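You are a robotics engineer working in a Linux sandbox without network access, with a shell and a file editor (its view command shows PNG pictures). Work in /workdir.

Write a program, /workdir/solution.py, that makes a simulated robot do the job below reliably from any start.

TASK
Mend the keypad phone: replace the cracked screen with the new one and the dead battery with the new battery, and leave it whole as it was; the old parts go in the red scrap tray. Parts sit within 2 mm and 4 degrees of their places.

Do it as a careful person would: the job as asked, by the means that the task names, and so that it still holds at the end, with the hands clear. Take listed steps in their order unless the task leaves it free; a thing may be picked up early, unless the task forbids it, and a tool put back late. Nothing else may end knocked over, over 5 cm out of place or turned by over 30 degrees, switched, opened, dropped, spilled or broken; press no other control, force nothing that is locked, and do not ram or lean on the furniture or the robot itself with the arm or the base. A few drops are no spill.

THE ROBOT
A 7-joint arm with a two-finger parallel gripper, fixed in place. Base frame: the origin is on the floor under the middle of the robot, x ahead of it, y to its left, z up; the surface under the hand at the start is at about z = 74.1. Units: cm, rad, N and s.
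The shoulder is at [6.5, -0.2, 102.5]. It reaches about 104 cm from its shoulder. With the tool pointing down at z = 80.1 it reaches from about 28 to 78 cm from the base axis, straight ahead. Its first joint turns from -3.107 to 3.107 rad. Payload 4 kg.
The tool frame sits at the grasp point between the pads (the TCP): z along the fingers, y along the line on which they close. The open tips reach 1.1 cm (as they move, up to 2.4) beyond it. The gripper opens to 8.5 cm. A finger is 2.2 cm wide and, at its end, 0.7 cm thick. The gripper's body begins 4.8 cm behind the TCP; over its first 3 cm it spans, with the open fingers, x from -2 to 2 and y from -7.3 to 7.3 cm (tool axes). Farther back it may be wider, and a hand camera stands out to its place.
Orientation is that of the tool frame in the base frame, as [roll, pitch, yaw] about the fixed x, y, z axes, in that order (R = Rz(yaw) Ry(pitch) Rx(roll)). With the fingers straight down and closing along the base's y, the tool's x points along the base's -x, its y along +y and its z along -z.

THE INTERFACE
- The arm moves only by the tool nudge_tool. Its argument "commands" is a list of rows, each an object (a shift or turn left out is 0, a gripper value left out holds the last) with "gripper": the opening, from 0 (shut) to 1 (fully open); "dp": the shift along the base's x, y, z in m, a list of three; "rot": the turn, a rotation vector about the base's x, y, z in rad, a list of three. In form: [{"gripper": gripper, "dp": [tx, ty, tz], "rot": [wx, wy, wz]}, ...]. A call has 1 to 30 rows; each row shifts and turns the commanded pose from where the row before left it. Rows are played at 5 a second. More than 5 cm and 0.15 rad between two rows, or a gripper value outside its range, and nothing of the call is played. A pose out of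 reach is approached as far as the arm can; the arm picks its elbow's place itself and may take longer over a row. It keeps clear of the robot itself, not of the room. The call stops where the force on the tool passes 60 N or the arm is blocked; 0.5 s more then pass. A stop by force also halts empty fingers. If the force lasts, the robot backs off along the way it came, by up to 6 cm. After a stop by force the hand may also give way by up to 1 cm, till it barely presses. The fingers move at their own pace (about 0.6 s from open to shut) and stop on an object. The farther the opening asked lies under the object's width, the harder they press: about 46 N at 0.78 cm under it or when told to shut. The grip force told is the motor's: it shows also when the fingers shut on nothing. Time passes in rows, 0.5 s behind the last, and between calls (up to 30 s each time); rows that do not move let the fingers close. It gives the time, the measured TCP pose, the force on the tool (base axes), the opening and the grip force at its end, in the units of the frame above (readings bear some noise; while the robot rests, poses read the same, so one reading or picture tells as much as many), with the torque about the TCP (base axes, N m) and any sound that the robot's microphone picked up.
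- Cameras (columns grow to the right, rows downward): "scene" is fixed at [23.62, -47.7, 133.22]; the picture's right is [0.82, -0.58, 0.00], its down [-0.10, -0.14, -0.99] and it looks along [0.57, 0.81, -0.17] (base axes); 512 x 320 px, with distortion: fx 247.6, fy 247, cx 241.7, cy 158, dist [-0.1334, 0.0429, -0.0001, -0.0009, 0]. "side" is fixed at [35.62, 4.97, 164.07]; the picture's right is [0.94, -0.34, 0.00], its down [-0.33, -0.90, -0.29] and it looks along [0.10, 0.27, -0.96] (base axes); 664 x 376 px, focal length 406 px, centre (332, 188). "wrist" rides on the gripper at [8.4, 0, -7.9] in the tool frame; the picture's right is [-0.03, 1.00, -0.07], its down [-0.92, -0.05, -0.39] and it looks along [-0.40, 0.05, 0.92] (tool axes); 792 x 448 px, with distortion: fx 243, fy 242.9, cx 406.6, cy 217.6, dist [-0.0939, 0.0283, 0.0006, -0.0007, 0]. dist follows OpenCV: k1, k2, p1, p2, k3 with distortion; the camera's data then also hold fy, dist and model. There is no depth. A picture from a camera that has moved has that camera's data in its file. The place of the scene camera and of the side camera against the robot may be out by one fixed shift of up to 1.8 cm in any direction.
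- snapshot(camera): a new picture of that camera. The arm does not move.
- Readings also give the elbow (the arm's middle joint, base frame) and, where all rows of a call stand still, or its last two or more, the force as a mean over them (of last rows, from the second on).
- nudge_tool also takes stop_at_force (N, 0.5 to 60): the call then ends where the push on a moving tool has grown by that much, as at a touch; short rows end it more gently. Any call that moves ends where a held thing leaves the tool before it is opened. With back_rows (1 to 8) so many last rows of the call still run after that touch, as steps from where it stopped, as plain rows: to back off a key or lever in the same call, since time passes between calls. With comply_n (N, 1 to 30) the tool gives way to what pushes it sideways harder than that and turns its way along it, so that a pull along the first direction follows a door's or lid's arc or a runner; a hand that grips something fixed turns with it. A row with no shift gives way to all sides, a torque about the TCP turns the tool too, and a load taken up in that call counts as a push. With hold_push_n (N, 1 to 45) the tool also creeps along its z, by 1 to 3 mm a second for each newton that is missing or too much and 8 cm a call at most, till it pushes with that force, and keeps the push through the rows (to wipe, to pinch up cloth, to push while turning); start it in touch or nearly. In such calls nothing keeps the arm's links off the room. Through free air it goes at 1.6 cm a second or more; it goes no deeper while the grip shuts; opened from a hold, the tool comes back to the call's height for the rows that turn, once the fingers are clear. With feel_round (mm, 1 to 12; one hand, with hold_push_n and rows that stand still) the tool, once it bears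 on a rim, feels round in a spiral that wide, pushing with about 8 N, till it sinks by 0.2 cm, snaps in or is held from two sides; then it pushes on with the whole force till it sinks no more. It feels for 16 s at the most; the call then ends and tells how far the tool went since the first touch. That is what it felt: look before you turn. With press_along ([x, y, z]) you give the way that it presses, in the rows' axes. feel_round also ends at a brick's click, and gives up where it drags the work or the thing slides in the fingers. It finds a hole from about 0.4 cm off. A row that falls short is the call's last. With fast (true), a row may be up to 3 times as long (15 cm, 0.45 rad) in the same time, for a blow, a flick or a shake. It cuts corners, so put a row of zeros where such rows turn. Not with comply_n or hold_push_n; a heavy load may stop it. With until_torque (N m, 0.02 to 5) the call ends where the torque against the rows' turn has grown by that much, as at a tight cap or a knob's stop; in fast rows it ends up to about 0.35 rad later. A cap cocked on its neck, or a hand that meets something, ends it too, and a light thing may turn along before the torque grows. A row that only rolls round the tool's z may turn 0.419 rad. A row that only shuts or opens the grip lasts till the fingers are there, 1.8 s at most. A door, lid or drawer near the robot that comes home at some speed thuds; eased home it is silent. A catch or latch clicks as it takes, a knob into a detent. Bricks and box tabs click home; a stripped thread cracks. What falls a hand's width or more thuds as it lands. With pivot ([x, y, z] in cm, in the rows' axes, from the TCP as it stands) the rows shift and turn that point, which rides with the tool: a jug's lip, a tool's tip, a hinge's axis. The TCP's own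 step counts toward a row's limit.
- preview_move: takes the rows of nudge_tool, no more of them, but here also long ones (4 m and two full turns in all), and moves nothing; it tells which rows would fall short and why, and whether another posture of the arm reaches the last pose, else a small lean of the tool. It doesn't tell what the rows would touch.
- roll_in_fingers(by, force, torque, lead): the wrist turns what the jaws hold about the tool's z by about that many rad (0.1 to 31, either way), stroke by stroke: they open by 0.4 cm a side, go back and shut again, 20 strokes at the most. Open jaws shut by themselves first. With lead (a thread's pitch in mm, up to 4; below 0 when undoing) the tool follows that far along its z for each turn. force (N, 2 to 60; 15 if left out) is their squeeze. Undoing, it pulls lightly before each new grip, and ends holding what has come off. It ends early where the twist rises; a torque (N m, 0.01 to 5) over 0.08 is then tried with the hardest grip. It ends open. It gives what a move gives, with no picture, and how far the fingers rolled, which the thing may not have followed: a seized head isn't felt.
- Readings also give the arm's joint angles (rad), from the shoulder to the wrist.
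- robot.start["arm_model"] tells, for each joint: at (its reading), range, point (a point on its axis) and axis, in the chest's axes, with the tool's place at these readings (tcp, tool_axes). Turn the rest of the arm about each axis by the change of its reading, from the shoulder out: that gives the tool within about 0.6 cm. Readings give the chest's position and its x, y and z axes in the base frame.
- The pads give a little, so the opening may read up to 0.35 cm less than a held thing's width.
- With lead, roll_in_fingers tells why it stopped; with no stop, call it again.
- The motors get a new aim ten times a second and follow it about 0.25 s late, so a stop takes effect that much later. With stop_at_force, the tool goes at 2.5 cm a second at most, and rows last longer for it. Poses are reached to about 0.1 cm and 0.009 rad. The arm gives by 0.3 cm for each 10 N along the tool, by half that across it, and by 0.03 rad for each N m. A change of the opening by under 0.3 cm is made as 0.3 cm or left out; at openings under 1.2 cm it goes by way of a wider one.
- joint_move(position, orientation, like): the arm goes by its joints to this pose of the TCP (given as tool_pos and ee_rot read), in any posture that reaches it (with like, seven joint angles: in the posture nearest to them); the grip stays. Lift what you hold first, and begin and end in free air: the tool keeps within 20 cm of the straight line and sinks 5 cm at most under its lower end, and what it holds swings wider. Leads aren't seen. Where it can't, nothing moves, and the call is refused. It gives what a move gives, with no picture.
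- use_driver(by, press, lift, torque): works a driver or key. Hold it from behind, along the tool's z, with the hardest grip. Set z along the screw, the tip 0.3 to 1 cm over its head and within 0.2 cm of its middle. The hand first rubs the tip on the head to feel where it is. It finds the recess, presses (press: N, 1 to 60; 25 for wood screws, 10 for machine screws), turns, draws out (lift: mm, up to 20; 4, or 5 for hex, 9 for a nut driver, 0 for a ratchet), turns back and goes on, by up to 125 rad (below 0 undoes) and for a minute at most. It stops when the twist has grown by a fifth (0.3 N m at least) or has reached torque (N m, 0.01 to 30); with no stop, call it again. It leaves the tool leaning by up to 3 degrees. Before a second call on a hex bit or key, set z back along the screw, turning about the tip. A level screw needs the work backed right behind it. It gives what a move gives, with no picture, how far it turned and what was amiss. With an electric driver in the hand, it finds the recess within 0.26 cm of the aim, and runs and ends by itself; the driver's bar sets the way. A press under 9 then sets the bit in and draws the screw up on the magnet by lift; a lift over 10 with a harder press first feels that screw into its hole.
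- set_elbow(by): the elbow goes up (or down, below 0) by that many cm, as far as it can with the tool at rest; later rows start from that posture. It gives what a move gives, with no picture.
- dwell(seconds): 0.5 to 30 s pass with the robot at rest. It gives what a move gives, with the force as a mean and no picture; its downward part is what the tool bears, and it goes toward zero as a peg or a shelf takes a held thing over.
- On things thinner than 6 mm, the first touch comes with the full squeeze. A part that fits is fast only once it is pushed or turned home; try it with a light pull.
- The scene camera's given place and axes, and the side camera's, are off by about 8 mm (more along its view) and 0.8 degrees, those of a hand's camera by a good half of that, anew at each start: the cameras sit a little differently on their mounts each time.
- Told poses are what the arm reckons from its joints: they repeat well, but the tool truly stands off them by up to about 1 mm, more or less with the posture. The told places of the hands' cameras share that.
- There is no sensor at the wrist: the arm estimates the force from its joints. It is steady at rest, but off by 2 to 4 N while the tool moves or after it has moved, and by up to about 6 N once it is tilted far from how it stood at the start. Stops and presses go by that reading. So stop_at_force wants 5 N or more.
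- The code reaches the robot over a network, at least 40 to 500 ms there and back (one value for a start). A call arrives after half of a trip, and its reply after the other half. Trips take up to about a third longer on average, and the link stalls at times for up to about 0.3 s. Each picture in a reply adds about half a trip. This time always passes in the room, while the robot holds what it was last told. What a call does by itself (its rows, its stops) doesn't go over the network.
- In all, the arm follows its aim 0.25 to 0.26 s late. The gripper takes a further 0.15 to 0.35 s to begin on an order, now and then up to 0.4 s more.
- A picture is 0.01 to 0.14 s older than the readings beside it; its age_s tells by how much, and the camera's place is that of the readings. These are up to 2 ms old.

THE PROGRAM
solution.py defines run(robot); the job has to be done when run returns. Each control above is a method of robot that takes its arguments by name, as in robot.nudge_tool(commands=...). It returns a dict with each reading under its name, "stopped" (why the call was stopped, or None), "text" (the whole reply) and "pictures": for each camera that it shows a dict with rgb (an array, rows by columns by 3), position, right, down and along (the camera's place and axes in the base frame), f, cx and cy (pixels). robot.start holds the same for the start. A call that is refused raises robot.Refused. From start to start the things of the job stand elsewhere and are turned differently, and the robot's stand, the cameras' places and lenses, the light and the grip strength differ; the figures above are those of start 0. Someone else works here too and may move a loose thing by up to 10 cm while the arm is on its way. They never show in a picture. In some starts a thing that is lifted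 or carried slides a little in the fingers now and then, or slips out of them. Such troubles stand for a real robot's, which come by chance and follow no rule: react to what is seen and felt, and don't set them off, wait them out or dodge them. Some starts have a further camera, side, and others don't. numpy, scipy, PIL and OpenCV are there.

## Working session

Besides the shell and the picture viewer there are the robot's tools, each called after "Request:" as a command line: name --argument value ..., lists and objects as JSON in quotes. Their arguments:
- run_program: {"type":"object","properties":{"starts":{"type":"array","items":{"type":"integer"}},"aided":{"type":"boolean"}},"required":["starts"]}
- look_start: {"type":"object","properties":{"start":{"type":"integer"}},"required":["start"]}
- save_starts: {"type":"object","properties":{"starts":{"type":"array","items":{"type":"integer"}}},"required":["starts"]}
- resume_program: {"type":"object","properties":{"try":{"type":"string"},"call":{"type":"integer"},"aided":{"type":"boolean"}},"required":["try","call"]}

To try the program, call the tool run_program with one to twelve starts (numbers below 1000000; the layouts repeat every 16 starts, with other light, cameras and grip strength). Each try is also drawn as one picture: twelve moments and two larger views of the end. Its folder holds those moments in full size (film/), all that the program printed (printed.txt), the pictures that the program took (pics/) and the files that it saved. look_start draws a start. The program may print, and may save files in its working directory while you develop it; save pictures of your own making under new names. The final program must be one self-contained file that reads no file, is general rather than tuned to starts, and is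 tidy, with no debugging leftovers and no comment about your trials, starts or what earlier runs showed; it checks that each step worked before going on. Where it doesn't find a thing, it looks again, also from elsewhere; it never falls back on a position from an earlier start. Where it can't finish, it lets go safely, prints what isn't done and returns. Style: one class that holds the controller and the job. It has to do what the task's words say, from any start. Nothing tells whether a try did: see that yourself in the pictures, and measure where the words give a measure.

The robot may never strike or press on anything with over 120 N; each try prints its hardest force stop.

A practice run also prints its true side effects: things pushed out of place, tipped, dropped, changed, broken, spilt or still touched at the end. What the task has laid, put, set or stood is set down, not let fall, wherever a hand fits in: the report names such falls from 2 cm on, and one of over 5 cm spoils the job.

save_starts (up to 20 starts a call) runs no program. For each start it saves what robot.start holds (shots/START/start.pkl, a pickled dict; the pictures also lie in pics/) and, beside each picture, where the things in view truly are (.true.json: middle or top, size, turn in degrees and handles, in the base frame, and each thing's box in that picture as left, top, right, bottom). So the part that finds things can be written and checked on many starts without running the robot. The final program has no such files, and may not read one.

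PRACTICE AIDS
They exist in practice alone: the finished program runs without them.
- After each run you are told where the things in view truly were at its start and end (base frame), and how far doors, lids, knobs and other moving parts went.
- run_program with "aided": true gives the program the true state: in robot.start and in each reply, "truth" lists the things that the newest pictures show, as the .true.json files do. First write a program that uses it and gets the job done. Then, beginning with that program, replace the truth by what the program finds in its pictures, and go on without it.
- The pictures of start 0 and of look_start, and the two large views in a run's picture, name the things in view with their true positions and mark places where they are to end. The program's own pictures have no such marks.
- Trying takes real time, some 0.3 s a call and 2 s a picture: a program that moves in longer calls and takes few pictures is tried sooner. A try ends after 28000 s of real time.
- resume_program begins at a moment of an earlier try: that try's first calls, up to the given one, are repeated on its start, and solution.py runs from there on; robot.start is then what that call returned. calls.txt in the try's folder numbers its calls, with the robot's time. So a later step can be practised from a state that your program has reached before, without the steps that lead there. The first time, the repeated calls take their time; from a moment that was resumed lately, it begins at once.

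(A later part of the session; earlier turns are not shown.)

Request:
run_program --starts '[3004,3005,3006,3007,3008,3009,3010,3011,3012,3013,3014,3015]' --aided true

```text
start 3004: the program ran to its end; ended at 688 s after 551 calls; force stops 0; side effects: none; picture: runs/056_start3004/film.png
truly, at the start (base frame, cm): new battery middle [63.9, 46.6, 74.7], turned -52.0 degrees; new screen middle [59.0, 52.9, 74.5], turned -52.0 degrees; keypad middle [41.9, 49.5, 78.1], turned -31.0 degrees; front cover middle [43.3, 51.9, 77.5], turned -31.0 degrees; cracked screen middle [44.5, 53.9, 77.9], turned -31.0 degrees; scrap tray top [17.6, 59.6, 73.6], turned -31.0 degrees
truly, at the end (base frame, cm): new battery middle [42.9, 51.3, 77.0], turned -31.0 degrees; new screen middle [44.5, 53.9, 77.9], turned -31.0 degrees; keypad middle [41.8, 49.5, 78.1], turned -31.0 degrees; front cover middle [43.3, 51.9, 77.5], turned -31.0 degrees; cracked screen middle [20.0, 58.1, 73.9], turned -31.0 degrees; dead battery middle [15.3, 61.0, 74.1], turned -31.0 degrees; scrap tray top [17.6, 59.5, 73.6], turned -31.0 degrees; red scrap tray middle [17.6, 59.5, 74.5], turned -31.0 degrees; parts rest middle [29.5, 67.9, 73.8], turned -30.0 degrees
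The phone is mended and the old parts are in the scrap tray.
cpu 48 picks 8

start 3005: the program ran to its end; ended at 616 s after 554 calls; force stops 0; side effects: none; picture: runs/056_start3005/film.png
truly, at the start (base frame, cm): new battery middle [58.1, 10.5, 74.0], turned -63.0 degrees; new screen middle [54.0, 17.6, 73.3], turned -61.0 degrees; keypad middle [41.4, 39.6, 78.0], turned -51.0 degrees; front cover middle [43.7, 41.4, 77.4], turned -51.0 degrees; cracked screen middle [45.6, 43.0, 77.8], turned -51.0 degrees; scrap tray top [26.9, 54.9, 73.4], turned -23.0 degrees; spares rest middle [53.2, 8.3, 73.5], turned -44.0 degrees
truly, at the end (base frame, cm): 
The phone is mended and the old parts are in the scrap tray.
cpu 48 picks 8 BAD new screen [  8.4 -25.4  -4.5] -10.0 0|BAD new battery [ 19.  -15.2   3. ] -28.0 0

start 3006: the program ran to its end; ended at 752 s after 549 calls; force stops 0; side effects: none; picture: runs/056_start3006/film.png
truly, at the start (base frame, cm): new battery middle [63.6, 24.0, 74.0], turned -10.0 degrees; new screen middle [55.7, 24.6, 74.4], turned -6.0 degrees; keypad middle [39.2, 41.6, 78.4], turned -46.0 degrees; front cover middle [41.1, 43.4, 77.8], turned -46.0 degrees; cracked screen middle [42.6, 44.9, 78.1], turned -46.0 degrees; scrap tray top [20.0, 63.7, 74.0], turned -55.0 degrees; spares rest middle [61.8, 19.3, 74.1], turned -26.0 degrees
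truly, at the end (base frame, cm): new battery middle [40.6, 42.9, 77.3], turned -46.0 degrees; new screen middle [42.7, 44.9, 78.1], turned -47.0 degrees; keypad middle [39.2, 41.6, 78.4], turned -46.0 degrees; front cover middle [41.1, 43.4, 77.8], turned -46.0 degrees; cracked screen middle [18.4, 66.2, 74.2], turned -55.0 degrees; dead battery middle [21.7, 61.5, 74.4], turned -55.0 degrees; scrap tray top [20.0, 63.7, 74.0], turned -55.0 degrees; red scrap tray middle [20.0, 63.7, 74.9], turned -55.0 degrees; parts rest middle [41.8, 63.0, 74.1], turned -75.0 degrees
The phone is mended and the old parts are in the scrap tray.
cpu 49 picks 8 unsettled@66 [-0.1   0.01  0.07] 1

start 3007: the program ran to its end; ended at 733 s after 620 calls; force stops 0; side effects: none; picture: runs/056_start3007/film.png
truly, at the start (base frame, cm): new battery middle [78.0, 15.3, 74.1], turned -25.0 degrees; new screen middle [71.5, 18.5, 73.3], turned -26.0 degrees; keypad middle [50.0, 29.3, 77.9], turned -53.0 degrees; front cover middle [52.2, 31.0, 77.3], turned -53.0 degrees; cracked screen middle [54.0, 32.3, 77.7], turned -53.0 degrees; scrap tray top [38.7, 40.4, 73.4], turned -1.0 degrees
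truly, at the end (base frame, cm): 
The cover is no longer where it was seen.
The phone is mended and the old parts are in the scrap tray.
cpu 54 picks 9 gone cover

start 3008: the program ran to its end; ended at 713 s after 572 calls; force stops 0; side effects: none; picture: runs/056_start3008/film.png
truly, at the start (base frame, cm): new battery middle [53.7, 16.5, 75.2], turned -67.0 degrees; new screen middle [50.9, 23.7, 75.0], turned -68.0 degrees; keypad middle [41.6, 35.1, 78.9], turned -44.0 degrees; front cover middle [43.4, 37.0, 78.4], turned -44.0 degrees; cracked screen middle [44.9, 38.6, 78.7], turned -44.0 degrees; scrap tray top [26.5, 48.9, 74.5], turned 3.0 degrees; red scrap tray middle [26.5, 48.9, 75.3], turned 3.0 degrees
truly, at the end (base frame, cm): new battery middle [42.9, 36.5, 77.9], turned -44.0 degrees; new screen middle [45.0, 38.7, 78.7], turned -44.0 degrees; keypad middle [41.6, 35.2, 78.9], turned -44.0 degrees; front cover middle [43.4, 37.0, 78.4], turned -44.0 degrees; cracked screen middle [23.7, 48.8, 74.7], turned 2.0 degrees; dead battery middle [29.4, 49.1, 74.9], turned 3.0 degrees; scrap tray top [26.5, 48.9, 74.5], turned 3.0 degrees; red scrap tray middle [26.5, 48.9, 75.3], turned 3.0 degrees; parts rest middle [36.6, 59.0, 74.6], turned -40.0 degrees; spares rest middle [54.9, 21.2, 74.6], turned -70.0 degrees; leaflet middle [66.0, 50.9, 87.7], turned -49.0 degrees
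The phone is mended and the old parts are in the scrap tray.
cpu 100 picks 8

start 3009: the program ran to its end; ended at 682 s after 567 calls; force stops 0; side effects: none; picture: runs/056_start3009/film.png
truly, at the start (base frame, cm): new battery middle [61.7, 34.1, 75.1], turned -26.0 degrees; new screen middle [55.0, 37.4, 75.0], turned -25.0 degrees; keypad middle [51.6, 47.4, 79.0], turned -49.0 degrees; front cover middle [53.6, 49.2, 78.4], turned -49.0 degrees; cracked screen middle [55.3, 50.6, 78.8], turned -49.0 degrees; scrap tray top [38.7, 58.0, 74.5], turned -78.0 degrees; spares rest middle [59.1, 30.5, 74.7], turned -52.0 degrees; red scrap tray middle [38.7, 58.0, 75.4], turned -78.0 degrees
truly, at the end (base frame, cm): new battery middle [53.1, 48.6, 77.9], turned -48.0 degrees; new screen middle [55.3, 50.6, 78.8], turned -49.0 degrees; keypad middle [51.6, 47.4, 79.0], turned -49.0 degrees; front cover middle [53.6, 49.2, 78.4], turned -49.0 degrees; cracked screen middle [39.3, 55.3, 74.8], turned 11.0 degrees; dead battery middle [38.1, 60.9, 74.9], turned 12.0 degrees; scrap tray top [38.7, 58.0, 74.5], turned -78.0 degrees; red scrap tray middle [38.7, 58.0, 75.4], turned -78.0 degrees; parts rest middle [51.7, 71.3, 74.6], turned -24.0 degrees; spares rest middle [59.1, 30.5, 74.7], turned -52.0 degrees
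The phone is mended and the old parts are in the scrap tray.
cpu 51 picks 8 unsettled@129 [ 0.01 -0.07 -0.1 ] 1|unsettled@237 [ 0.07 -0.08 -0.11] 0

start 3010: the program ran to its end; ended at 719 s after 559 calls; force stops 0; side effects: none; picture: runs/056_start3010/film.png
truly, at the start (base frame, cm): new battery middle [65.1, 41.0, 74.1], turned -55.0 degrees; new screen middle [61.0, 47.1, 74.8], turned -56.0 degrees; keypad middle [42.3, 51.3, 78.7], turned -44.0 degrees; front cover middle [44.3, 53.4, 78.1], turned -44.0 degrees; cracked screen middle [46.0, 55.1, 78.4], turned -44.0 degrees; scrap tray top [16.1, 66.2, 74.1], turned -34.0 degrees
truly, at the end (base frame, cm): new battery middle [43.7, 52.8, 77.5], turned -44.0 degrees; new screen middle [46.1, 55.1, 78.4], turned -44.0 degrees; keypad middle [42.4, 51.3, 78.7], turned -44.0 degrees; front cover middle [44.3, 53.4, 78.1], turned -43.0 degrees; cracked screen middle [13.4, 68.1, 74.4], turned -34.0 degrees; dead battery middle [18.6, 64.5, 74.5], turned -34.0 degrees; scrap tray top [16.1, 66.2, 74.1], turned -34.0 degrees; red scrap tray middle [16.1, 66.2, 75.0], turned -34.0 degrees; parts rest middle [33.6, 73.1, 74.2], turned -26.0 degrees
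The phone is mended and the old parts are in the scrap tray.
cpu 47 picks 8

start 3011: the program ran to its end; ended at 693 s after 607 calls; force stops 0; side effects: none; picture: runs/056_start3011/film.png
truly, at the start (base frame, cm): new battery middle [74.6, 19.9, 74.5], turned -57.0 degrees; new screen middle [70.3, 26.6, 73.3], turned -58.0 degrees; keypad middle [50.2, 41.2, 77.9], turned -54.0 degrees; front cover middle [52.2, 42.7, 77.3], turned -54.0 degrees; cracked screen middle [53.9, 44.0, 77.7], turned -54.0 degrees; scrap tray top [27.9, 60.9, 73.5], turned -51.0 degrees; spares rest middle [68.6, 18.9, 73.7], turned -12.0 degrees
truly, at the end (base frame, cm): new battery middle [51.7, 42.3, 76.9], turned -54.0 degrees; new screen middle [53.9, 44.1, 77.7], turned -53.0 degrees; keypad middle [50.2, 41.2, 77.9], turned -54.0 degrees; front cover middle [52.2, 42.7, 77.3], turned -54.0 degrees; cracked screen middle [29.8, 58.6, 73.7], turned -52.0 degrees; dead battery middle [25.9, 63.3, 73.9], turned -51.0 degrees; scrap tray top [27.9, 60.9, 73.5], turned -51.0 degrees; red scrap tray middle [27.9, 60.9, 74.4], turned -51.0 degrees; parts rest middle [51.5, 61.9, 73.7], turned -62.0 degrees
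The phone is mended and the old parts are in the scrap tray.
cpu 62 picks 8 pecks new battery 8

start 3012: the program ran to its end; ended at 633 s after 574 calls; force stops 0; side effects: none; picture: runs/056_start3012/film.png
truly, at the start (base frame, cm): new battery middle [62.1, 7.0, 75.4], turned -56.0 degrees; new screen middle [57.9, 13.2, 76.1], turned -58.0 degrees; keypad middle [45.9, 28.4, 79.7], turned -56.0 degrees; front cover middle [48.1, 29.8, 79.2], turned -56.0 degrees; cracked screen middle [49.8, 31.0, 79.5], turned -56.0 degrees; scrap tray top [25.6, 45.4, 75.4], turned -71.0 degrees; red scrap tray middle [25.6, 45.4, 76.1], turned -71.0 degrees; parts rest middle [41.2, 48.5, 77.0], turned -82.0 degrees
truly, at the end (base frame, cm): new battery middle [47.4, 29.4, 78.7], turned -56.0 degrees; new screen middle [49.8, 31.0, 79.5], turned -56.0 degrees; keypad middle [45.9, 28.4, 79.7], turned -56.0 degrees; front cover middle [48.1, 29.8, 79.2], turned -56.0 degrees; cracked screen middle [26.4, 42.6, 75.6], turned 19.0 degrees; dead battery middle [24.7, 48.3, 75.7], turned 19.0 degrees; scrap tray top [25.6, 45.4, 75.4], turned -71.0 degrees; red scrap tray middle [25.6, 45.4, 76.1], turned -71.0 degrees; parts rest middle [41.2, 48.5, 77.0], turned -82.0 degrees
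The phone is mended and the old parts are in the scrap tray.
cpu 54 picks 8 unsettled@28 [-0.07  0.09  0.06] 2

start 3013: the program ran to its end; ended at 619 s after 563 calls; force stops 0; side effects: none; picture: runs/056_start3013/film.png
truly, at the start (base frame, cm): new battery middle [62.3, 20.6, 75.3], turned -35.0 degrees; new screen middle [55.8, 25.0, 74.3], turned -34.0 degrees; keypad middle [42.7, 39.7, 79.0], turned -45.0 degrees; front cover middle [44.8, 41.7, 78.4], turned -45.0 degrees; cracked screen middle [46.5, 43.4, 78.8], turned -45.0 degrees; scrap tray top [27.9, 54.6, 74.5], turned -61.0 degrees; red scrap tray middle [27.9, 54.6, 75.4], turned -61.0 degrees; spares rest middle [62.6, 25.0, 74.6], turned -60.0 degrees
truly, at the end (base frame, cm): new battery middle [44.2, 41.1, 77.9], turned -45.0 degrees; new screen middle [46.5, 43.4, 78.8], turned -45.0 degrees; keypad middle [42.7, 39.7, 79.0], turned -45.0 degrees; front cover middle [44.8, 41.7, 78.4], turned -45.0 degrees; cracked screen middle [26.3, 57.3, 74.7], turned -61.0 degrees; dead battery middle [29.3, 52.0, 74.9], turned -61.0 degrees; scrap tray top [27.9, 54.6, 74.5], turned -61.0 degrees; red scrap tray middle [27.9, 54.6, 75.4], turned -61.0 degrees; parts rest middle [36.5, 63.8, 74.6], turned -43.0 degrees; leaflet middle [59.0, 62.5, 86.9], turned -49.0 degrees
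The phone is mended and the old parts are in the scrap tray.
cpu 48 picks 8

start 3014: the program ran to its end; ended at 587 s after 565 calls; force stops 0; side effects: none; picture: runs/056_start3014/film.png
truly, at the start (base frame, cm): new battery middle [57.6, 13.3, 75.3], turned -86.0 degrees; new screen middle [56.9, 21.3, 76.1], turned -86.0 degrees; keypad middle [45.9, 41.3, 79.7], turned -48.0 degrees; front cover middle [47.9, 43.1, 79.2], turned -48.0 degrees; cracked screen middle [49.5, 44.6, 79.5], turned -48.0 degrees; scrap tray top [32.5, 51.7, 75.3], turned -25.0 degrees; red scrap tray middle [32.5, 51.7, 76.2], turned -25.0 degrees; parts rest middle [42.5, 63.9, 75.4], turned -48.0 degrees
truly, at the end (base frame, cm): new battery middle [47.2, 42.6, 78.7], turned -48.0 degrees; new screen middle [49.5, 44.6, 79.5], turned -48.0 degrees; keypad middle [45.9, 41.3, 79.7], turned -48.0 degrees; front cover middle [47.9, 43.1, 79.2], turned -48.0 degrees; cracked screen middle [35.1, 50.5, 75.5], turned -25.0 degrees; dead battery middle [29.8, 53.1, 75.7], turned -25.0 degrees; scrap tray top [32.5, 51.7, 75.3], turned -25.0 degrees; red scrap tray middle [32.5, 51.7, 76.2], turned -25.0 degrees; parts rest middle [42.5, 63.9, 75.4], turned -48.0 degrees
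The phone is mended and the old parts are in the scrap tray.
cpu 54 picks 8 unsettled@436 [-0.05 -0.04 -0.11] 0

start 3015: the program ran to its end; ended at 640 s after 561 calls; force stops 0; side effects: none; picture: runs/056_start3015/film.png
truly, at the start (base frame, cm): new battery middle [64.5, 14.7, 73.6], turned -60.0 degrees; new screen middle [60.7, 21.5, 73.4], turned -60.0 degrees; keypad middle [51.5, 39.4, 78.0], turned -48.0 degrees; front cover middle [53.4, 41.2, 77.5], turned -48.0 degrees; cracked screen middle [55.0, 42.7, 77.8], turned -48.0 degrees; scrap tray top [33.5, 60.7, 73.6], turned -47.0 degrees; spares rest middle [57.4, 15.0, 73.7], turned -46.0 degrees
truly, at the end (base frame, cm): new battery middle [52.9, 40.7, 77.0], turned -47.0 degrees; new screen middle [55.0, 42.7, 77.8], turned -47.0 degrees; keypad middle [51.5, 39.5, 78.0], turned -47.0 degrees; front cover middle [53.4, 41.2, 77.5], turned -48.0 degrees; cracked screen middle [35.5, 58.5, 73.8], turned -47.0 degrees; dead battery middle [31.6, 62.9, 74.0], turned -47.0 degrees; scrap tray top [33.5, 60.7, 73.6], turned -47.0 degrees; red scrap tray middle [33.5, 60.7, 74.5], turned -47.0 degrees; parts rest middle [44.4, 66.2, 73.7], turned -55.0 degrees; leaflet middle [68.3, 63.8, 86.0], turned -45.0 degrees
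The phone is mended and the old parts are in the scrap tray.
cpu 49 picks 8 unsettled@337 [-0.09  0.08 -0.04] 1
```

```bash
cd /workdir && cp dev/main.py solution.py && wc -l solution.py && cat solution.py | sed -n 1,420p
```

```text
1106 solution.py
"""Mends the keypad phone: a new screen and a new battery go in, the old ones go to the scrap tray.

Lengths are in cm, angles in rad, and poses are 4x4 matrices. A part's frame lies in the middle
of its underside, with x toward the phone's screen end and z up. Sizes are nominal: the program
measures the factor by which this phone differs from them.
"""
from itertools import product
from types import SimpleNamespace

import cv2
import numpy as np
from numpy.linalg import inv, norm
from scipy import ndimage
from scipy.spatial.transform import Rotation

UP = np.array([0.0, 0.0, 1.0])
OPEN = 8.5
UPPER_ARM, FOREARM, HAND = 42.1, 31.4, 30.95
ROUGH_TABLE_Z = 74.1
# At this distance from the shoulder the hand can swing from leaning back to lying level.
TURNING_RADIUS = 54

NAVY, WHITE, BLACK, GREY = (45, 60, 115), (215, 215, 215), (45, 45, 48), (140, 140, 145)
GREEN, RED, AMBER, ORANGE = (50, 160, 80), (210, 60, 65), (210, 145, 55), (205, 90, 40)
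PCB, TAN, BROWN, SILVER, SHADE = (40, 95, 70), (150, 125, 85), (105, 85, 55), (180, 180, 180), (60, 75, 100)
MAT, TRAY, HOLDER = (100, 150, 180), (170, 50, 45), (50, 70, 65)

# How things look from above, as rectangles painted in turn: x, y, length, width, height, colour.
# A window has no colour; a blotch without sharp edges has no height.
KEYS = [(0.835 * row, 1.24 * column, 0.7, 1.1, 0.87, WHITE) for row in range(-2, 3) for column in (-1, 0, 1)]
KEYS += [(1.66, 1.23, 0.37, 0.78, 0.87, GREEN), (1.66, -1.23, 0.37, 0.78, 0.87, RED)]
KEYPAD = [(0, 0, 4.68, 4.18, 0.45, GREY)] + KEYS
COVER = [(0, 0, 12.7, 5.57, 1.73, NAVY), (-2.7, 0, 4.28, 3.78, 1.73, None),
         (2.43, 0, 3.73, 3.54, 1.73, None), (5.29, 0, 0.23, 1.4, 1.73, GREY)]
PHONE = [patch[:5] + (patch[5] or BLACK,) for patch in COVER]
PHONE += [(x - 2.7, y, length, width, z + 1, colour) for x, y, length, width, z, colour in KEYS]
SCREEN = [(0, 0, 4.58, 3.98, 0.45, WHITE), (0.23, 0, 3.83, 3.69, 0.45, BLACK), (-1.9, 0, 0.485, 3.7, 0.45, AMBER)]
NEW_BATTERY = [(0, 0, 5.37, 3.58, 0.8, WHITE), (2.13, 0, 0.88, 3.32, 0.8, GREEN),
               (1.08, 0, 0.75, 2.5, None, GREY), (-1.72, 0.04, 0.65, 2.0, 0.8, GREY)]
DEAD_BATTERY = [(0, 0, 5.37, 3.58, 0.8, TAN), (2.13, 0, 0.88, 3.32, 0.8, BROWN), (-1.75, 0, 0.88, 2.4, 0.8, WHITE)]
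EARPIECE = [(0, 0, 0.9, 1.8, 0.4, BLACK), (0, 0, 0.45, 1.3, 0.4, GREY)]
MICROPHONE = [(0, 0, 0.6, 1.2, 0.48, ORANGE), (0, 0, 0.22, 0.22, 0.48, BLACK)]
BRACKETS = [(x + end * ((length - along) / 2 + 0.185), side * ((width - across) / 2 + 0.185), along, across, 0.3, WHITE)
            for x, length, width, arm in ((2.26, 4.58, 3.98, 0.62), (5.33, 0.9, 1.8, 0.42), (-2.7, 4.68, 4.18, 0.62))
            for end, side, (along, across) in product((-1, 1), (-1, 1), ((arm, 0.15), (0.15, arm)))]
BOARD = [(0, 0, 11.95, 4.78, 0.16, PCB), (2.19, 0, 2.21, 2.82, 0.16, SILVER), *BRACKETS,
         (-2.7, 0, 4.68, 4.18, None, SILVER)]

# The fingers close in steps, which spares a part the jolt: their openings against its width.
GENTLE, LIGHT, FIRM = (0.2, -0.2), (0.4, 0.05, -0.3), (0.4, 0.05, -0.3, -0.9)

# Per part: its look, its seat in the phone, where the fingertips take it (x, z), how they close,
# and the height in the phone at which it can pass in and out sideways, even if it sags in the fingers.
PARTS = {
    "cover": (COVER, (0, 0, 0.12), (0, 0.25), FIRM, 3.7),
    "cracked screen": (SCREEN, (2.26, 0, 1.0), (0, 0.06), LIGHT, 1.65),
    "new screen": (SCREEN, (2.26, 0, 1.0), (0, 0.06), LIGHT, 1.65),
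    "board": (BOARD, (0, 0, 0.84), (1.9, -0.7), FIRM, 2.1),
    "dead battery": (DEAD_BATTERY, (-0.81, 0, 0), (0, 0.12), LIGHT, 1.2),
    "new battery": (NEW_BATTERY, (-0.81, 0, 0), (0, 0.12), LIGHT, 1.2),
    "keypad": (KEYPAD, (-2.7, 0, 1.0), (0, 0.1), GENTLE, 1.7),
    "earpiece": (EARPIECE, (5.33, 0, 1.0), (0, 0.1), GENTLE, 1.7),
    "microphone": (MICROPHONE, (-5.52, 0, 1.0), (0, 0.1), GENTLE, 2.1),
}
TINY = ("microphone", "earpiece")
RIDERS = ("keypad", *TINY)
NEIGHBOURS = {"microphone": "keypad", "earpiece": "new screen"}
BOARD_ON_COVER = (5.95, 0, 1.73)
TURNS = (0, np.pi / 2, -np.pi / 2, np.pi)
LEANS = (0, 0.1, 0.2, 0.3, 0.4, 0.5, -0.1, -0.2, -0.35)
SHIFTS = (0, 0.4, -0.4, 0.8, -0.8, 1, -1, 1.5, -1.5)


class PhoneMender:
    """The controller and the job."""

    def __init__(self, robot):
        self.robot = robot
        self.sounds, self.touches = "", 0
        self.read(robot.start)
        self.aim = self.tool.copy()
        self.shoulder = np.add(robot.start["chest position"], (6, 0, 0))
        self.gains = np.ones(3, np.float32)
        self.camera_fix = np.eye(4)
        self.mount = inv(self.tool) @ self.make_view(robot.start["pictures"]["wrist"]).pose
        self.scale = 1.0
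        self.mat_z = ROUGH_TABLE_Z
        self.mat_tint = self.phone = self.tray = self.map = self.held = self.width = None
        self.close_views, self.missed_grasps = [], []
        self.parts = {}

    # ------------------------------------------------------------------ the job

    def mend(self):
        parts = self.parts
        steps = [
            ("find the phone", self.find_phone),
            ("take the cover off", self.open_cover),
            ("scrap the cracked screen", lambda: self.scrap(parts["cracked screen"])),
            ("lift the board out", self.park_board),
            ("scrap the dead battery", lambda: self.scrap(parts["dead battery"])),
            ("fit the new battery", lambda: self.install(parts["new battery"])),
            ("refit the board", self.refit_board),
            ("fit the new screen", lambda: self.install(parts["new screen"])),
            ("close the cover", self.close_cover),
            ("check the scrap tray", lambda: [self.scrap(parts[name]) for name in ("cracked screen", "dead battery")]),
        ]
        try:
            while steps:
                steps[0][1]()
                steps.pop(0)
            print("The phone is mended and the old parts are in the scrap tray.")
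        except (RuntimeError, ValueError, self.robot.Refused) as trouble:
            print(f"Stopped: {trouble}. Not done: {', '.join(name for name, _ in steps)}.")
        self.withdraw()

    def park(self, part, spot):
        self.transfer(part, lambda: spot, lambda pose: self.misfit(part, pose, spot).max())

    def open_cover(self):
        self.park(self.parts["cover"], self.free_spot(-7, 12.5, 4))

    def park_board(self):
        """Lays the board, with the small parts that ride on it, on the cover.

        It is too thin to be pinched off the mat, so one end is left overhanging for the fingers.
        """
        cover = self.locate(self.parts["cover"])
        self.park(self.parts["board"], cover @ self.pose(np.multiply(BOARD_ON_COVER, self.scale)))

    def scrap(self, part):
        self.transfer(part, self.tray_spot, lambda pose: 0 if self.in_tray(pose) else np.inf)

    def install(self, part, tolerance=(0.16, 0.16, 0.12)):
        self.transfer(part, lambda: part.seat, lambda pose: (self.misfit(part, pose, part.seat) / tolerance).max())

    def refit_board(self):
        """Puts the board back, and sees to it that the small parts still sit on it."""
        board = self.parts["board"]
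        self.install(board)
        frame = self.raised(board.pose, self.phone[2, 3] - board.pose[2, 3])
        for name in (*RIDERS, "new screen"):
            self.parts[name].seat = frame @ self.parts[name].place
        for name in RIDERS:
            self.install(self.parts[name], (0.125, 0.125, 0.22))

    def close_cover(self):
        """The cover hides whatever it knocks out of place, so unless it goes on smoothly it comes off again."""
        cover = self.parts["cover"]
        for attempt in range(6):
            if self.over_holder(cover.pose[:3, 3], 2):
                self.open_cover()
            for name in ("new screen", *RIDERS):
                self.install(self.parts[name], 0.22)
            self.locate(cover)
            self.sounds, self.touches = "", 0
            self.bring(cover, cover.seat)
            seated = self.misfit(cover, self.locate(cover), cover.seat).max() < 0.25 + 0.04 * attempt
            if seated and 0 < self.touches <= 1 + 3 * attempt and self.press_cover() and self.looks_whole():
                return
        raise RuntimeError("the phone doesn't close as it should")

    def press_cover(self):
        """Presses the cover home with the fingertips, harder and harder until it has snapped."""
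        self.touch_cover()
        while "snap" not in self.sounds and self.force[2] < 48 and self.lag() < 5:
            if not self.move(self.raised(self.aim, -0.2)):
                break
        self.move(self.tool, step=0.5)
        self.move(self.raised(self.tool, 2), step=0.5)
        return "snap" in self.sounds

    def looks_whole(self):
        """Whether the cover and the keys show where they did at first."""
        self.close_views = []
        score, pose = self.judge(self.make_model(PHONE), self.look_closely(self.phone[:3, 3]), self.phone)
        return score > 0.6 and self.misfit(self.parts["cover"], pose, self.phone).max() < 0.25

    def transfer(self, part, find_goal, error):
        """Brings a part to its goal from wherever it is seen, until the error of its pose is about 1 or less."""
        for attempt in range(7):
            if error(self.locate(part)) < 1 + 0.1 * attempt:
                return
            self.bring(part, find_goal())
        if error(self.locate(part)) > 1.7:
            raise RuntimeError(f"the {part.name} doesn't get to its place")

    def withdraw(self):
        if self.held is not None:
            self.touch_down(7)
            self.release()
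        self.travel(self.viewpoint(self.tool[:3, 3], 18), OPEN)

    # ------------------------------------------------------------------ handling a part

    def bring(self, part, goal):
        """One try at moving a part. One that can't go there in a good grasp is first laid on the mat."""
        if goal is part.seat and part.model is part.back:
            return self.turn_over(part)
        shift, turn = self.difference(part.pose, goal)
        # A tiny part that lies on the edge of its bracket, or askew in it, would jump out of the fingers.
        if part.name in TINY and norm(shift) < 0.7:
            if abs(shift @ goal[:3, 1]) > 0.15:
                return self.centre(part)
            if norm(turn) > 0.13:
                return self.drag(part, goal)
        grasps = self.plan_grasps(part)
        if not grasps:
            return self.drag(part, self.open_place(part))
        grasp = next((grasp for grasp in grasps if self.serves(part, grasp, goal)), None)
        if grasp is None:
            room = part.size[0] / 2 + 1.5
            spot = self.free_spot(-room, room, room)[:3, 3]
            for turn, grasp in product((0, 0.5, -0.5, 1, -1, 1.5, -1.5), grasps):
                goal = self.pose(spot, UP * (self.heading(self.phone) + turn))
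                if self.serves(part, grasp, goal):
                    break
            else:
                return self.drag(part, self.open_place(part))
        if not (self.pick(part, grasp) and self.carry(part, goal)):
            return self.let_go(part)
        if goal is part.seat:
            self.insert(part)
        else:
            self.set_down(part, goal)
        if not self.holds():
            print(f"The {part.name} slipped out while it was being set down.")
        part.pose = self.tool @ self.held
        self.release()

    def plan_grasps(self, part):
        """The good grasps of the part as it lies, best first; each has the tool's pose in the part's frame."""
        middle, depth = np.multiply(part.grip, self.scale)
        grasps = []
        for option in product(TURNS, LEANS, SHIFTS):
            turn, lean, shift = option
            frame = self.pose((middle * abs(np.cos(turn)), 0, 0), UP * turn)
            length, width, height = abs(frame[:3, :3]) @ part.size
            if width > OPEN - 0.8 or abs(shift) > max(1, length / 2 - 0.3):
                continue
            tips = (shift + np.clip(2 * lean, -0.4, 0.4), 0, depth + 1.1 * abs(np.sin(lean)))
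            # The hand stays a little more upright than a tilted part, so that the mat leaves both fingers a hold.
            upright = self.pose(turn=(-0.16 * (part.pose @ frame)[2, 1], 0, 0))
            tool = part.pose @ frame @ upright @ self.tips_at(tips, 0, lean, width)
            lift = max(0, self.mat_z - 0.08 - self.apply(tool, self.fingers(width))[..., 2].min())
            tool = self.raised(tool, lift)
            side = self.grid(length / 2, height / 2, 0.04)[..., [0, 2, 1]] + UP * height / 2
            side = self.apply(inv(tool) @ part.pose @ frame, side)
            bite = ((abs(side[..., 0]) < 1.05) & (side[..., 2] < self.tip_length(width))).mean()
            if bite > 0 and self.reachable(tool) and not self.collides(part, tool, width):
                cost = (6 * abs(lean) + 2 * abs(shift) + 2 * (turn != 0) - 4 * np.log(bite) + 3 * self.overhang(tool)
                        + 60 * np.sqrt(self.obstructed(self.apply(tool, self.fingers(width)[0])).mean())
                        + sum(15 / (1 + norm(tool - missed)) ** 2 for missed in self.missed_grasps))
                grasps.append(SimpleNamespace(pose=inv(part.pose) @ tool, width=width, option=option, cost=cost))
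        grasps.sort(key=lambda grasp: grasp.cost)
        return [grasp for grasp in grasps if grasp.cost < min(60, grasps[0].cost + 12)]

    def serves(self, part, grasp, goal):
        """Whether the part can be left at the goal in this grasp; its seat takes it only by its sides."""
        here, there = part.pose @ grasp.pose, goal @ grasp.pose
        turn = self.heading(inv(self.phone) @ there) - self.heading(inv(self.phone) @ here)
        return (not (goal is part.seat and grasp.option[0]) and abs(turn) < 2.9
                and self.reachable(there) and not self.collides(part, there, grasp.width))

    def fingers(self, width):
        """Points that the fingers sweep as they close on that width, in layers from their ends up."""
        layers = []
        for height, thickness in ((0, 0.7), (1.5, 1.0), (3, 1.4), (4.5, 2.4), (6, 3.6)):
            across = width / 2 + np.linspace(0.25, 0.4 + thickness, 5)
            x, y = np.meshgrid(np.linspace(-1.2, 1.2, 9), np.append(across, -across))
            layers.append(np.stack([x, y, np.full_like(x, self.tip_length(width) - 0.05 - height)], -1))
        return np.array(layers)

    def collides(self, part, tool, width):
        """Whether the fingers would meet the holder, the phone's side or clips, or a neighbour of the part."""
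        beside = tool[2, 3] < self.phone[2, 3] + 1.2
        blocks = [(self.phone, (8.5, 2.9 * self.scale, 1.9 if beside else -0.3))]
        if part.name == "board":
            blocks.append((self.phone @ self.pose((4.1 * self.scale, 0, 0)), np.multiply((0.7, 3.2, 1.2), self.scale)))
        for other in (self.parts["cover"], self.parts[NEIGHBOURS.get(part.name, part.name)]):
            if other is not part and other.pose is not None:
                blocks.append((other.pose, (*other.size[:2] / 2, other.model.points[:, 2].max() * self.scale)))
        for pose, extent in blocks:
            points = self.apply(inv(pose) @ tool, self.fingers(width))
            if ((abs(points[..., :2]) < extent[:2]).all(-1) & (points[..., 2] < extent[2])).any():
                return True
        return False

    def obstructed(self, points):
        """Which points lie low over something on the mat."""
        ground = points * (1, 1, 0) + UP * self.mat_z
        return ((points[..., 2] < self.mat_z + 0.95) & (self.mapped(self.map.beyond, ground) == 0)
                & ~self.bare_mat(self.close_views, ground))

    def pick(self, part, grasp):
        """Takes the part, if a last look from just above shows it still there."""
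        tool, self.width, self.close_views = part.pose @ grasp.pose, grasp.width, []
        self.travel(tool @ self.pose(-2 * UP), grasp.width + 0.8)
        score, pose = self.fit(part.model, [self.snapshot()], part.pose, (0.5, 0.5, 0, 0, 0, 0.1))
        if score < 0.35 or self.misfit(part, pose, part.pose).max() > 0.35:
            print(f"The {part.name} is no longer where it was seen.")
            return False
        self.settle(tool @ self.pose(-1.5 * UP))
        if self.move(tool, step=0.3, stop_at_force=14) and self.lag() < 0.25:
            self.set_opening(*np.add(grasp.width, part.closing))
            self.held = inv(self.tool) @ part.pose
            self.held[:3, :3] = inv(grasp.pose)[:3, :3]
            self.held[1, 3] = 0
            if self.holds():
                return True
        print(f"The fingers missed the {part.name}.")
        self.missed_grasps.append(tool)
        return False

    def holds(self):
        return -0.5 < self.gap - self.width < 0.3 and self.squeeze > 1.2

    def centre(self, part):
        """Sweeps a tiny part sideways into its seat by closing the fingers loosely just over the brackets."""
        beyond = self.pose((0, -0.14 * np.sign((inv(part.seat) @ part.pose)[1, 3]), 0))
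        self.hover(part, part.seat @ beyond, 0.33, part.size[1] + 2)
        self.set_opening(*np.add(part.size[1], (1.2, 0.8, 0.45, 0.1, 0.8)))
        self.move(self.raised(self.tool, 2))

    def drag(self, part, goal):
        """Slides a part that the fingers can't get round to the goal, with their shut ends on its top."""
        self.hover(part, part.pose, part.size[2] + 0.8, 0)
        if self.touch_down(1.8):
            # The arm gives a little, so the hand goes farther than the part has to.
            more = 1 + 0.3 / self.misfit(part, part.pose, goal).max()
            shift, turn = self.difference(part.pose, goal)
            middle = part.pose[:3, 3]
            way = self.pose(middle + more * shift * (1, 1, 0), more * turn * UP) @ self.pose(-middle)
            if self.move(way @ self.aim, step=0.1, stop_at_force=20):
                part.pose = goal
        self.move(self.raised(self.tool, 2))

    def hover(self, part, pose, height, opening):
        """Brings the fingertips to that height over a pose of the part, without passing its far end."""
        tips = self.apply(pose, (min(part.grip[0] * self.scale, part.size[0] / 2 - 1.1), 0, height))
        tools = [self.tips_at(tips + 1.1 * np.sin(lean) * UP, self.heading(self.phone), lean, opening)
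                 for lean in (0, 0.1, 0.2, 0.4, 0.6)]
        tool, self.close_views = next(filter(self.reachable, tools), tools[-1]), []
        self.travel(self.raised(tool, 0.5), opening)
        self.settle(tool)

    def turn_over(self, part):
        """Takes a part that lies on its face to an open place, and stands it on end so far that it tips over."""
        self.survey()
        places = self.map.points[(self.map.room > 3.9) & ~self.over_holder(self.map.points, 7.5)]
        costs = abs(norm((places - self.shoulder)[:, :2], axis=1) - TURNING_RADIUS)
        place = places[np.argmin(costs + 0.05 * norm(places - part.pose[:3, 3], axis=1))]
        spot = self.pose(place, UP * self.azimuth(place))
        self.park(part, spot)
        length, width, height = part.size
        grasps = [self.tips_at((length / 2 - 1.4, 0, 0.05 - lean), 0, lean, width) for lean in (-0.5, -0.4, -0.3)]
        grasp = next((grasp for grasp in grasps if self.reachable(spot @ grasp)), grasps[-1])
        on_end = spot @ self.pose((length / 2, 0, 0.6), (0, -1.9, 0)) @ self.pose((length / 2, 0, -height)) @ grasp
        if (self.pick(part, SimpleNamespace(pose=grasp, width=width)) and self.move(self.raised(self.aim, 4))
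                and self.move(self.raised(on_end, 2)) and self.move(on_end, step=0.5, stop_at_force=14)):
            self.release()
            part.model = part.front
        else:
            self.let_go(part)
        self.move(self.hand(place + 14 * UP, self.azimuth(place), 0.3))
        self.face(self.azimuth(place))

    def open_place(self, part):
        """The part's pose a little farther out on the bare mat."""
        self.survey()
        outline = self.grid(*part.size[:2] / 2, 0.25)
        poses = [self.pose((4 * np.cos(angle), 4 * np.sin(angle), 0)) @ part.pose for angle in np.arange(0, 6.3, 0.2)]
        return max(poses, key=lambda pose: self.mapped(self.map.room, self.apply(pose, outline)).mean())

    def carry(self, part, goal):
        """Carries the held part low to above the goal; it enters and leaves its seat sideways."""
        start, low, lane = part.pose, self.mat_z + 4.5, self.phone[2, 3] + part.lane * self.scale
        from_seat, to_seat = self.misfit(part, start, part.seat).max() < 0.6, goal is part.seat
        stops = [(start, lane if from_seat else low), (goal, lane if to_seat else low)]
        if from_seat != to_seat:
            side = np.sign((inv(part.seat) @ (start if to_seat else goal))[1, 3])
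            stops.insert(1, (part.seat @ self.pose((0, 7 * side, 0)), lane))
        free_way = [stop[:3, 3] for stop, _ in stops[int(from_seat):len(stops) - int(to_seat)]]
        if free_way and self.over_holder(np.linspace(free_way[0], free_way[-1]), 1.5).any():
            stops = [(stop, max(lane, self.phone[2, 3] + 2.6 * self.scale)) for stop in (start, goal)]
        for stop, height in stops:
            above = self.raised(stop, max(height - stop[2, 3], 0.6))
            if not (self.move(above @ inv(self.held), step=0.4 if stop is start else 2.0) and self.holds()):
                print(f"The {part.name} {'was held up' if self.holds() else 'slipped out'} on the way.")
                return False
        return True

    def measure_held(self, part):
        """Looks whether the part has slid in the fingers, and if so, how it lies now."""
        view, expected = self.snapshot(), self.tool @ self.held
        score, pose = self.fit(part.model, [view], expected, (0.3, 0.03, 0, 0, 0.02, 0), (0.2, 0.12, 0.12))
        if score > 0.55 and self.misfit(part, pose, expected)[0] < 0.2 and self.misfit(part, pose, expected)[2] < 0.35:
            return
        sags = np.arange(0, part.size[2] - part.grip[1] + 0.1, 0.4)
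        seeds = [expected @ self.pose((along, 0, -sag), (0, pitch, 0))
                 for along, sag, pitch in product((0, -0.6, 0.6), sags, (0, -0.2, 0.2))]
        best, pose = max((self.fit(part.model, [view], seed, (0.3, 0.03, 0.02, 0, 0.05, 0)) for seed in seeds),
                         key=lambda fit: fit[0] - 0.1 * self.misfit(part, fit[1], expected).max())
        if best > max(0.6, score - 0.02):
            print(f"The {part.name} has slid in the fingers.")
            self.held = inv(self.tool) @ pose

    def insert(self, part):
        """Lowers the part into its seat; where it stays high, it feels for a lower place round about."""
        self.measure_held(part)
        tries, clear = [], 0.6
        for x, y in ((0, 0), (0.14, 0), (-0.14, 0), (0, 0.12), (0, -0.12), (0.28, 0), (-0.28, 0)):
            tool = part.seat @ self.pose((x, y, 0)) @ inv(self.held)
            height = self.probe(tool, clear)
            if height < 0.15 or not self.holds():
                return
            tries.append((height + 0.3 * np.hypot(x, y), tool))
            clear = tries[0][0] + 0.55
            self.move(self.raised(tool, clear), step=0.3)
        self.probe(min(tries, key=lambda entry: entry[0])[1], clear)
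```

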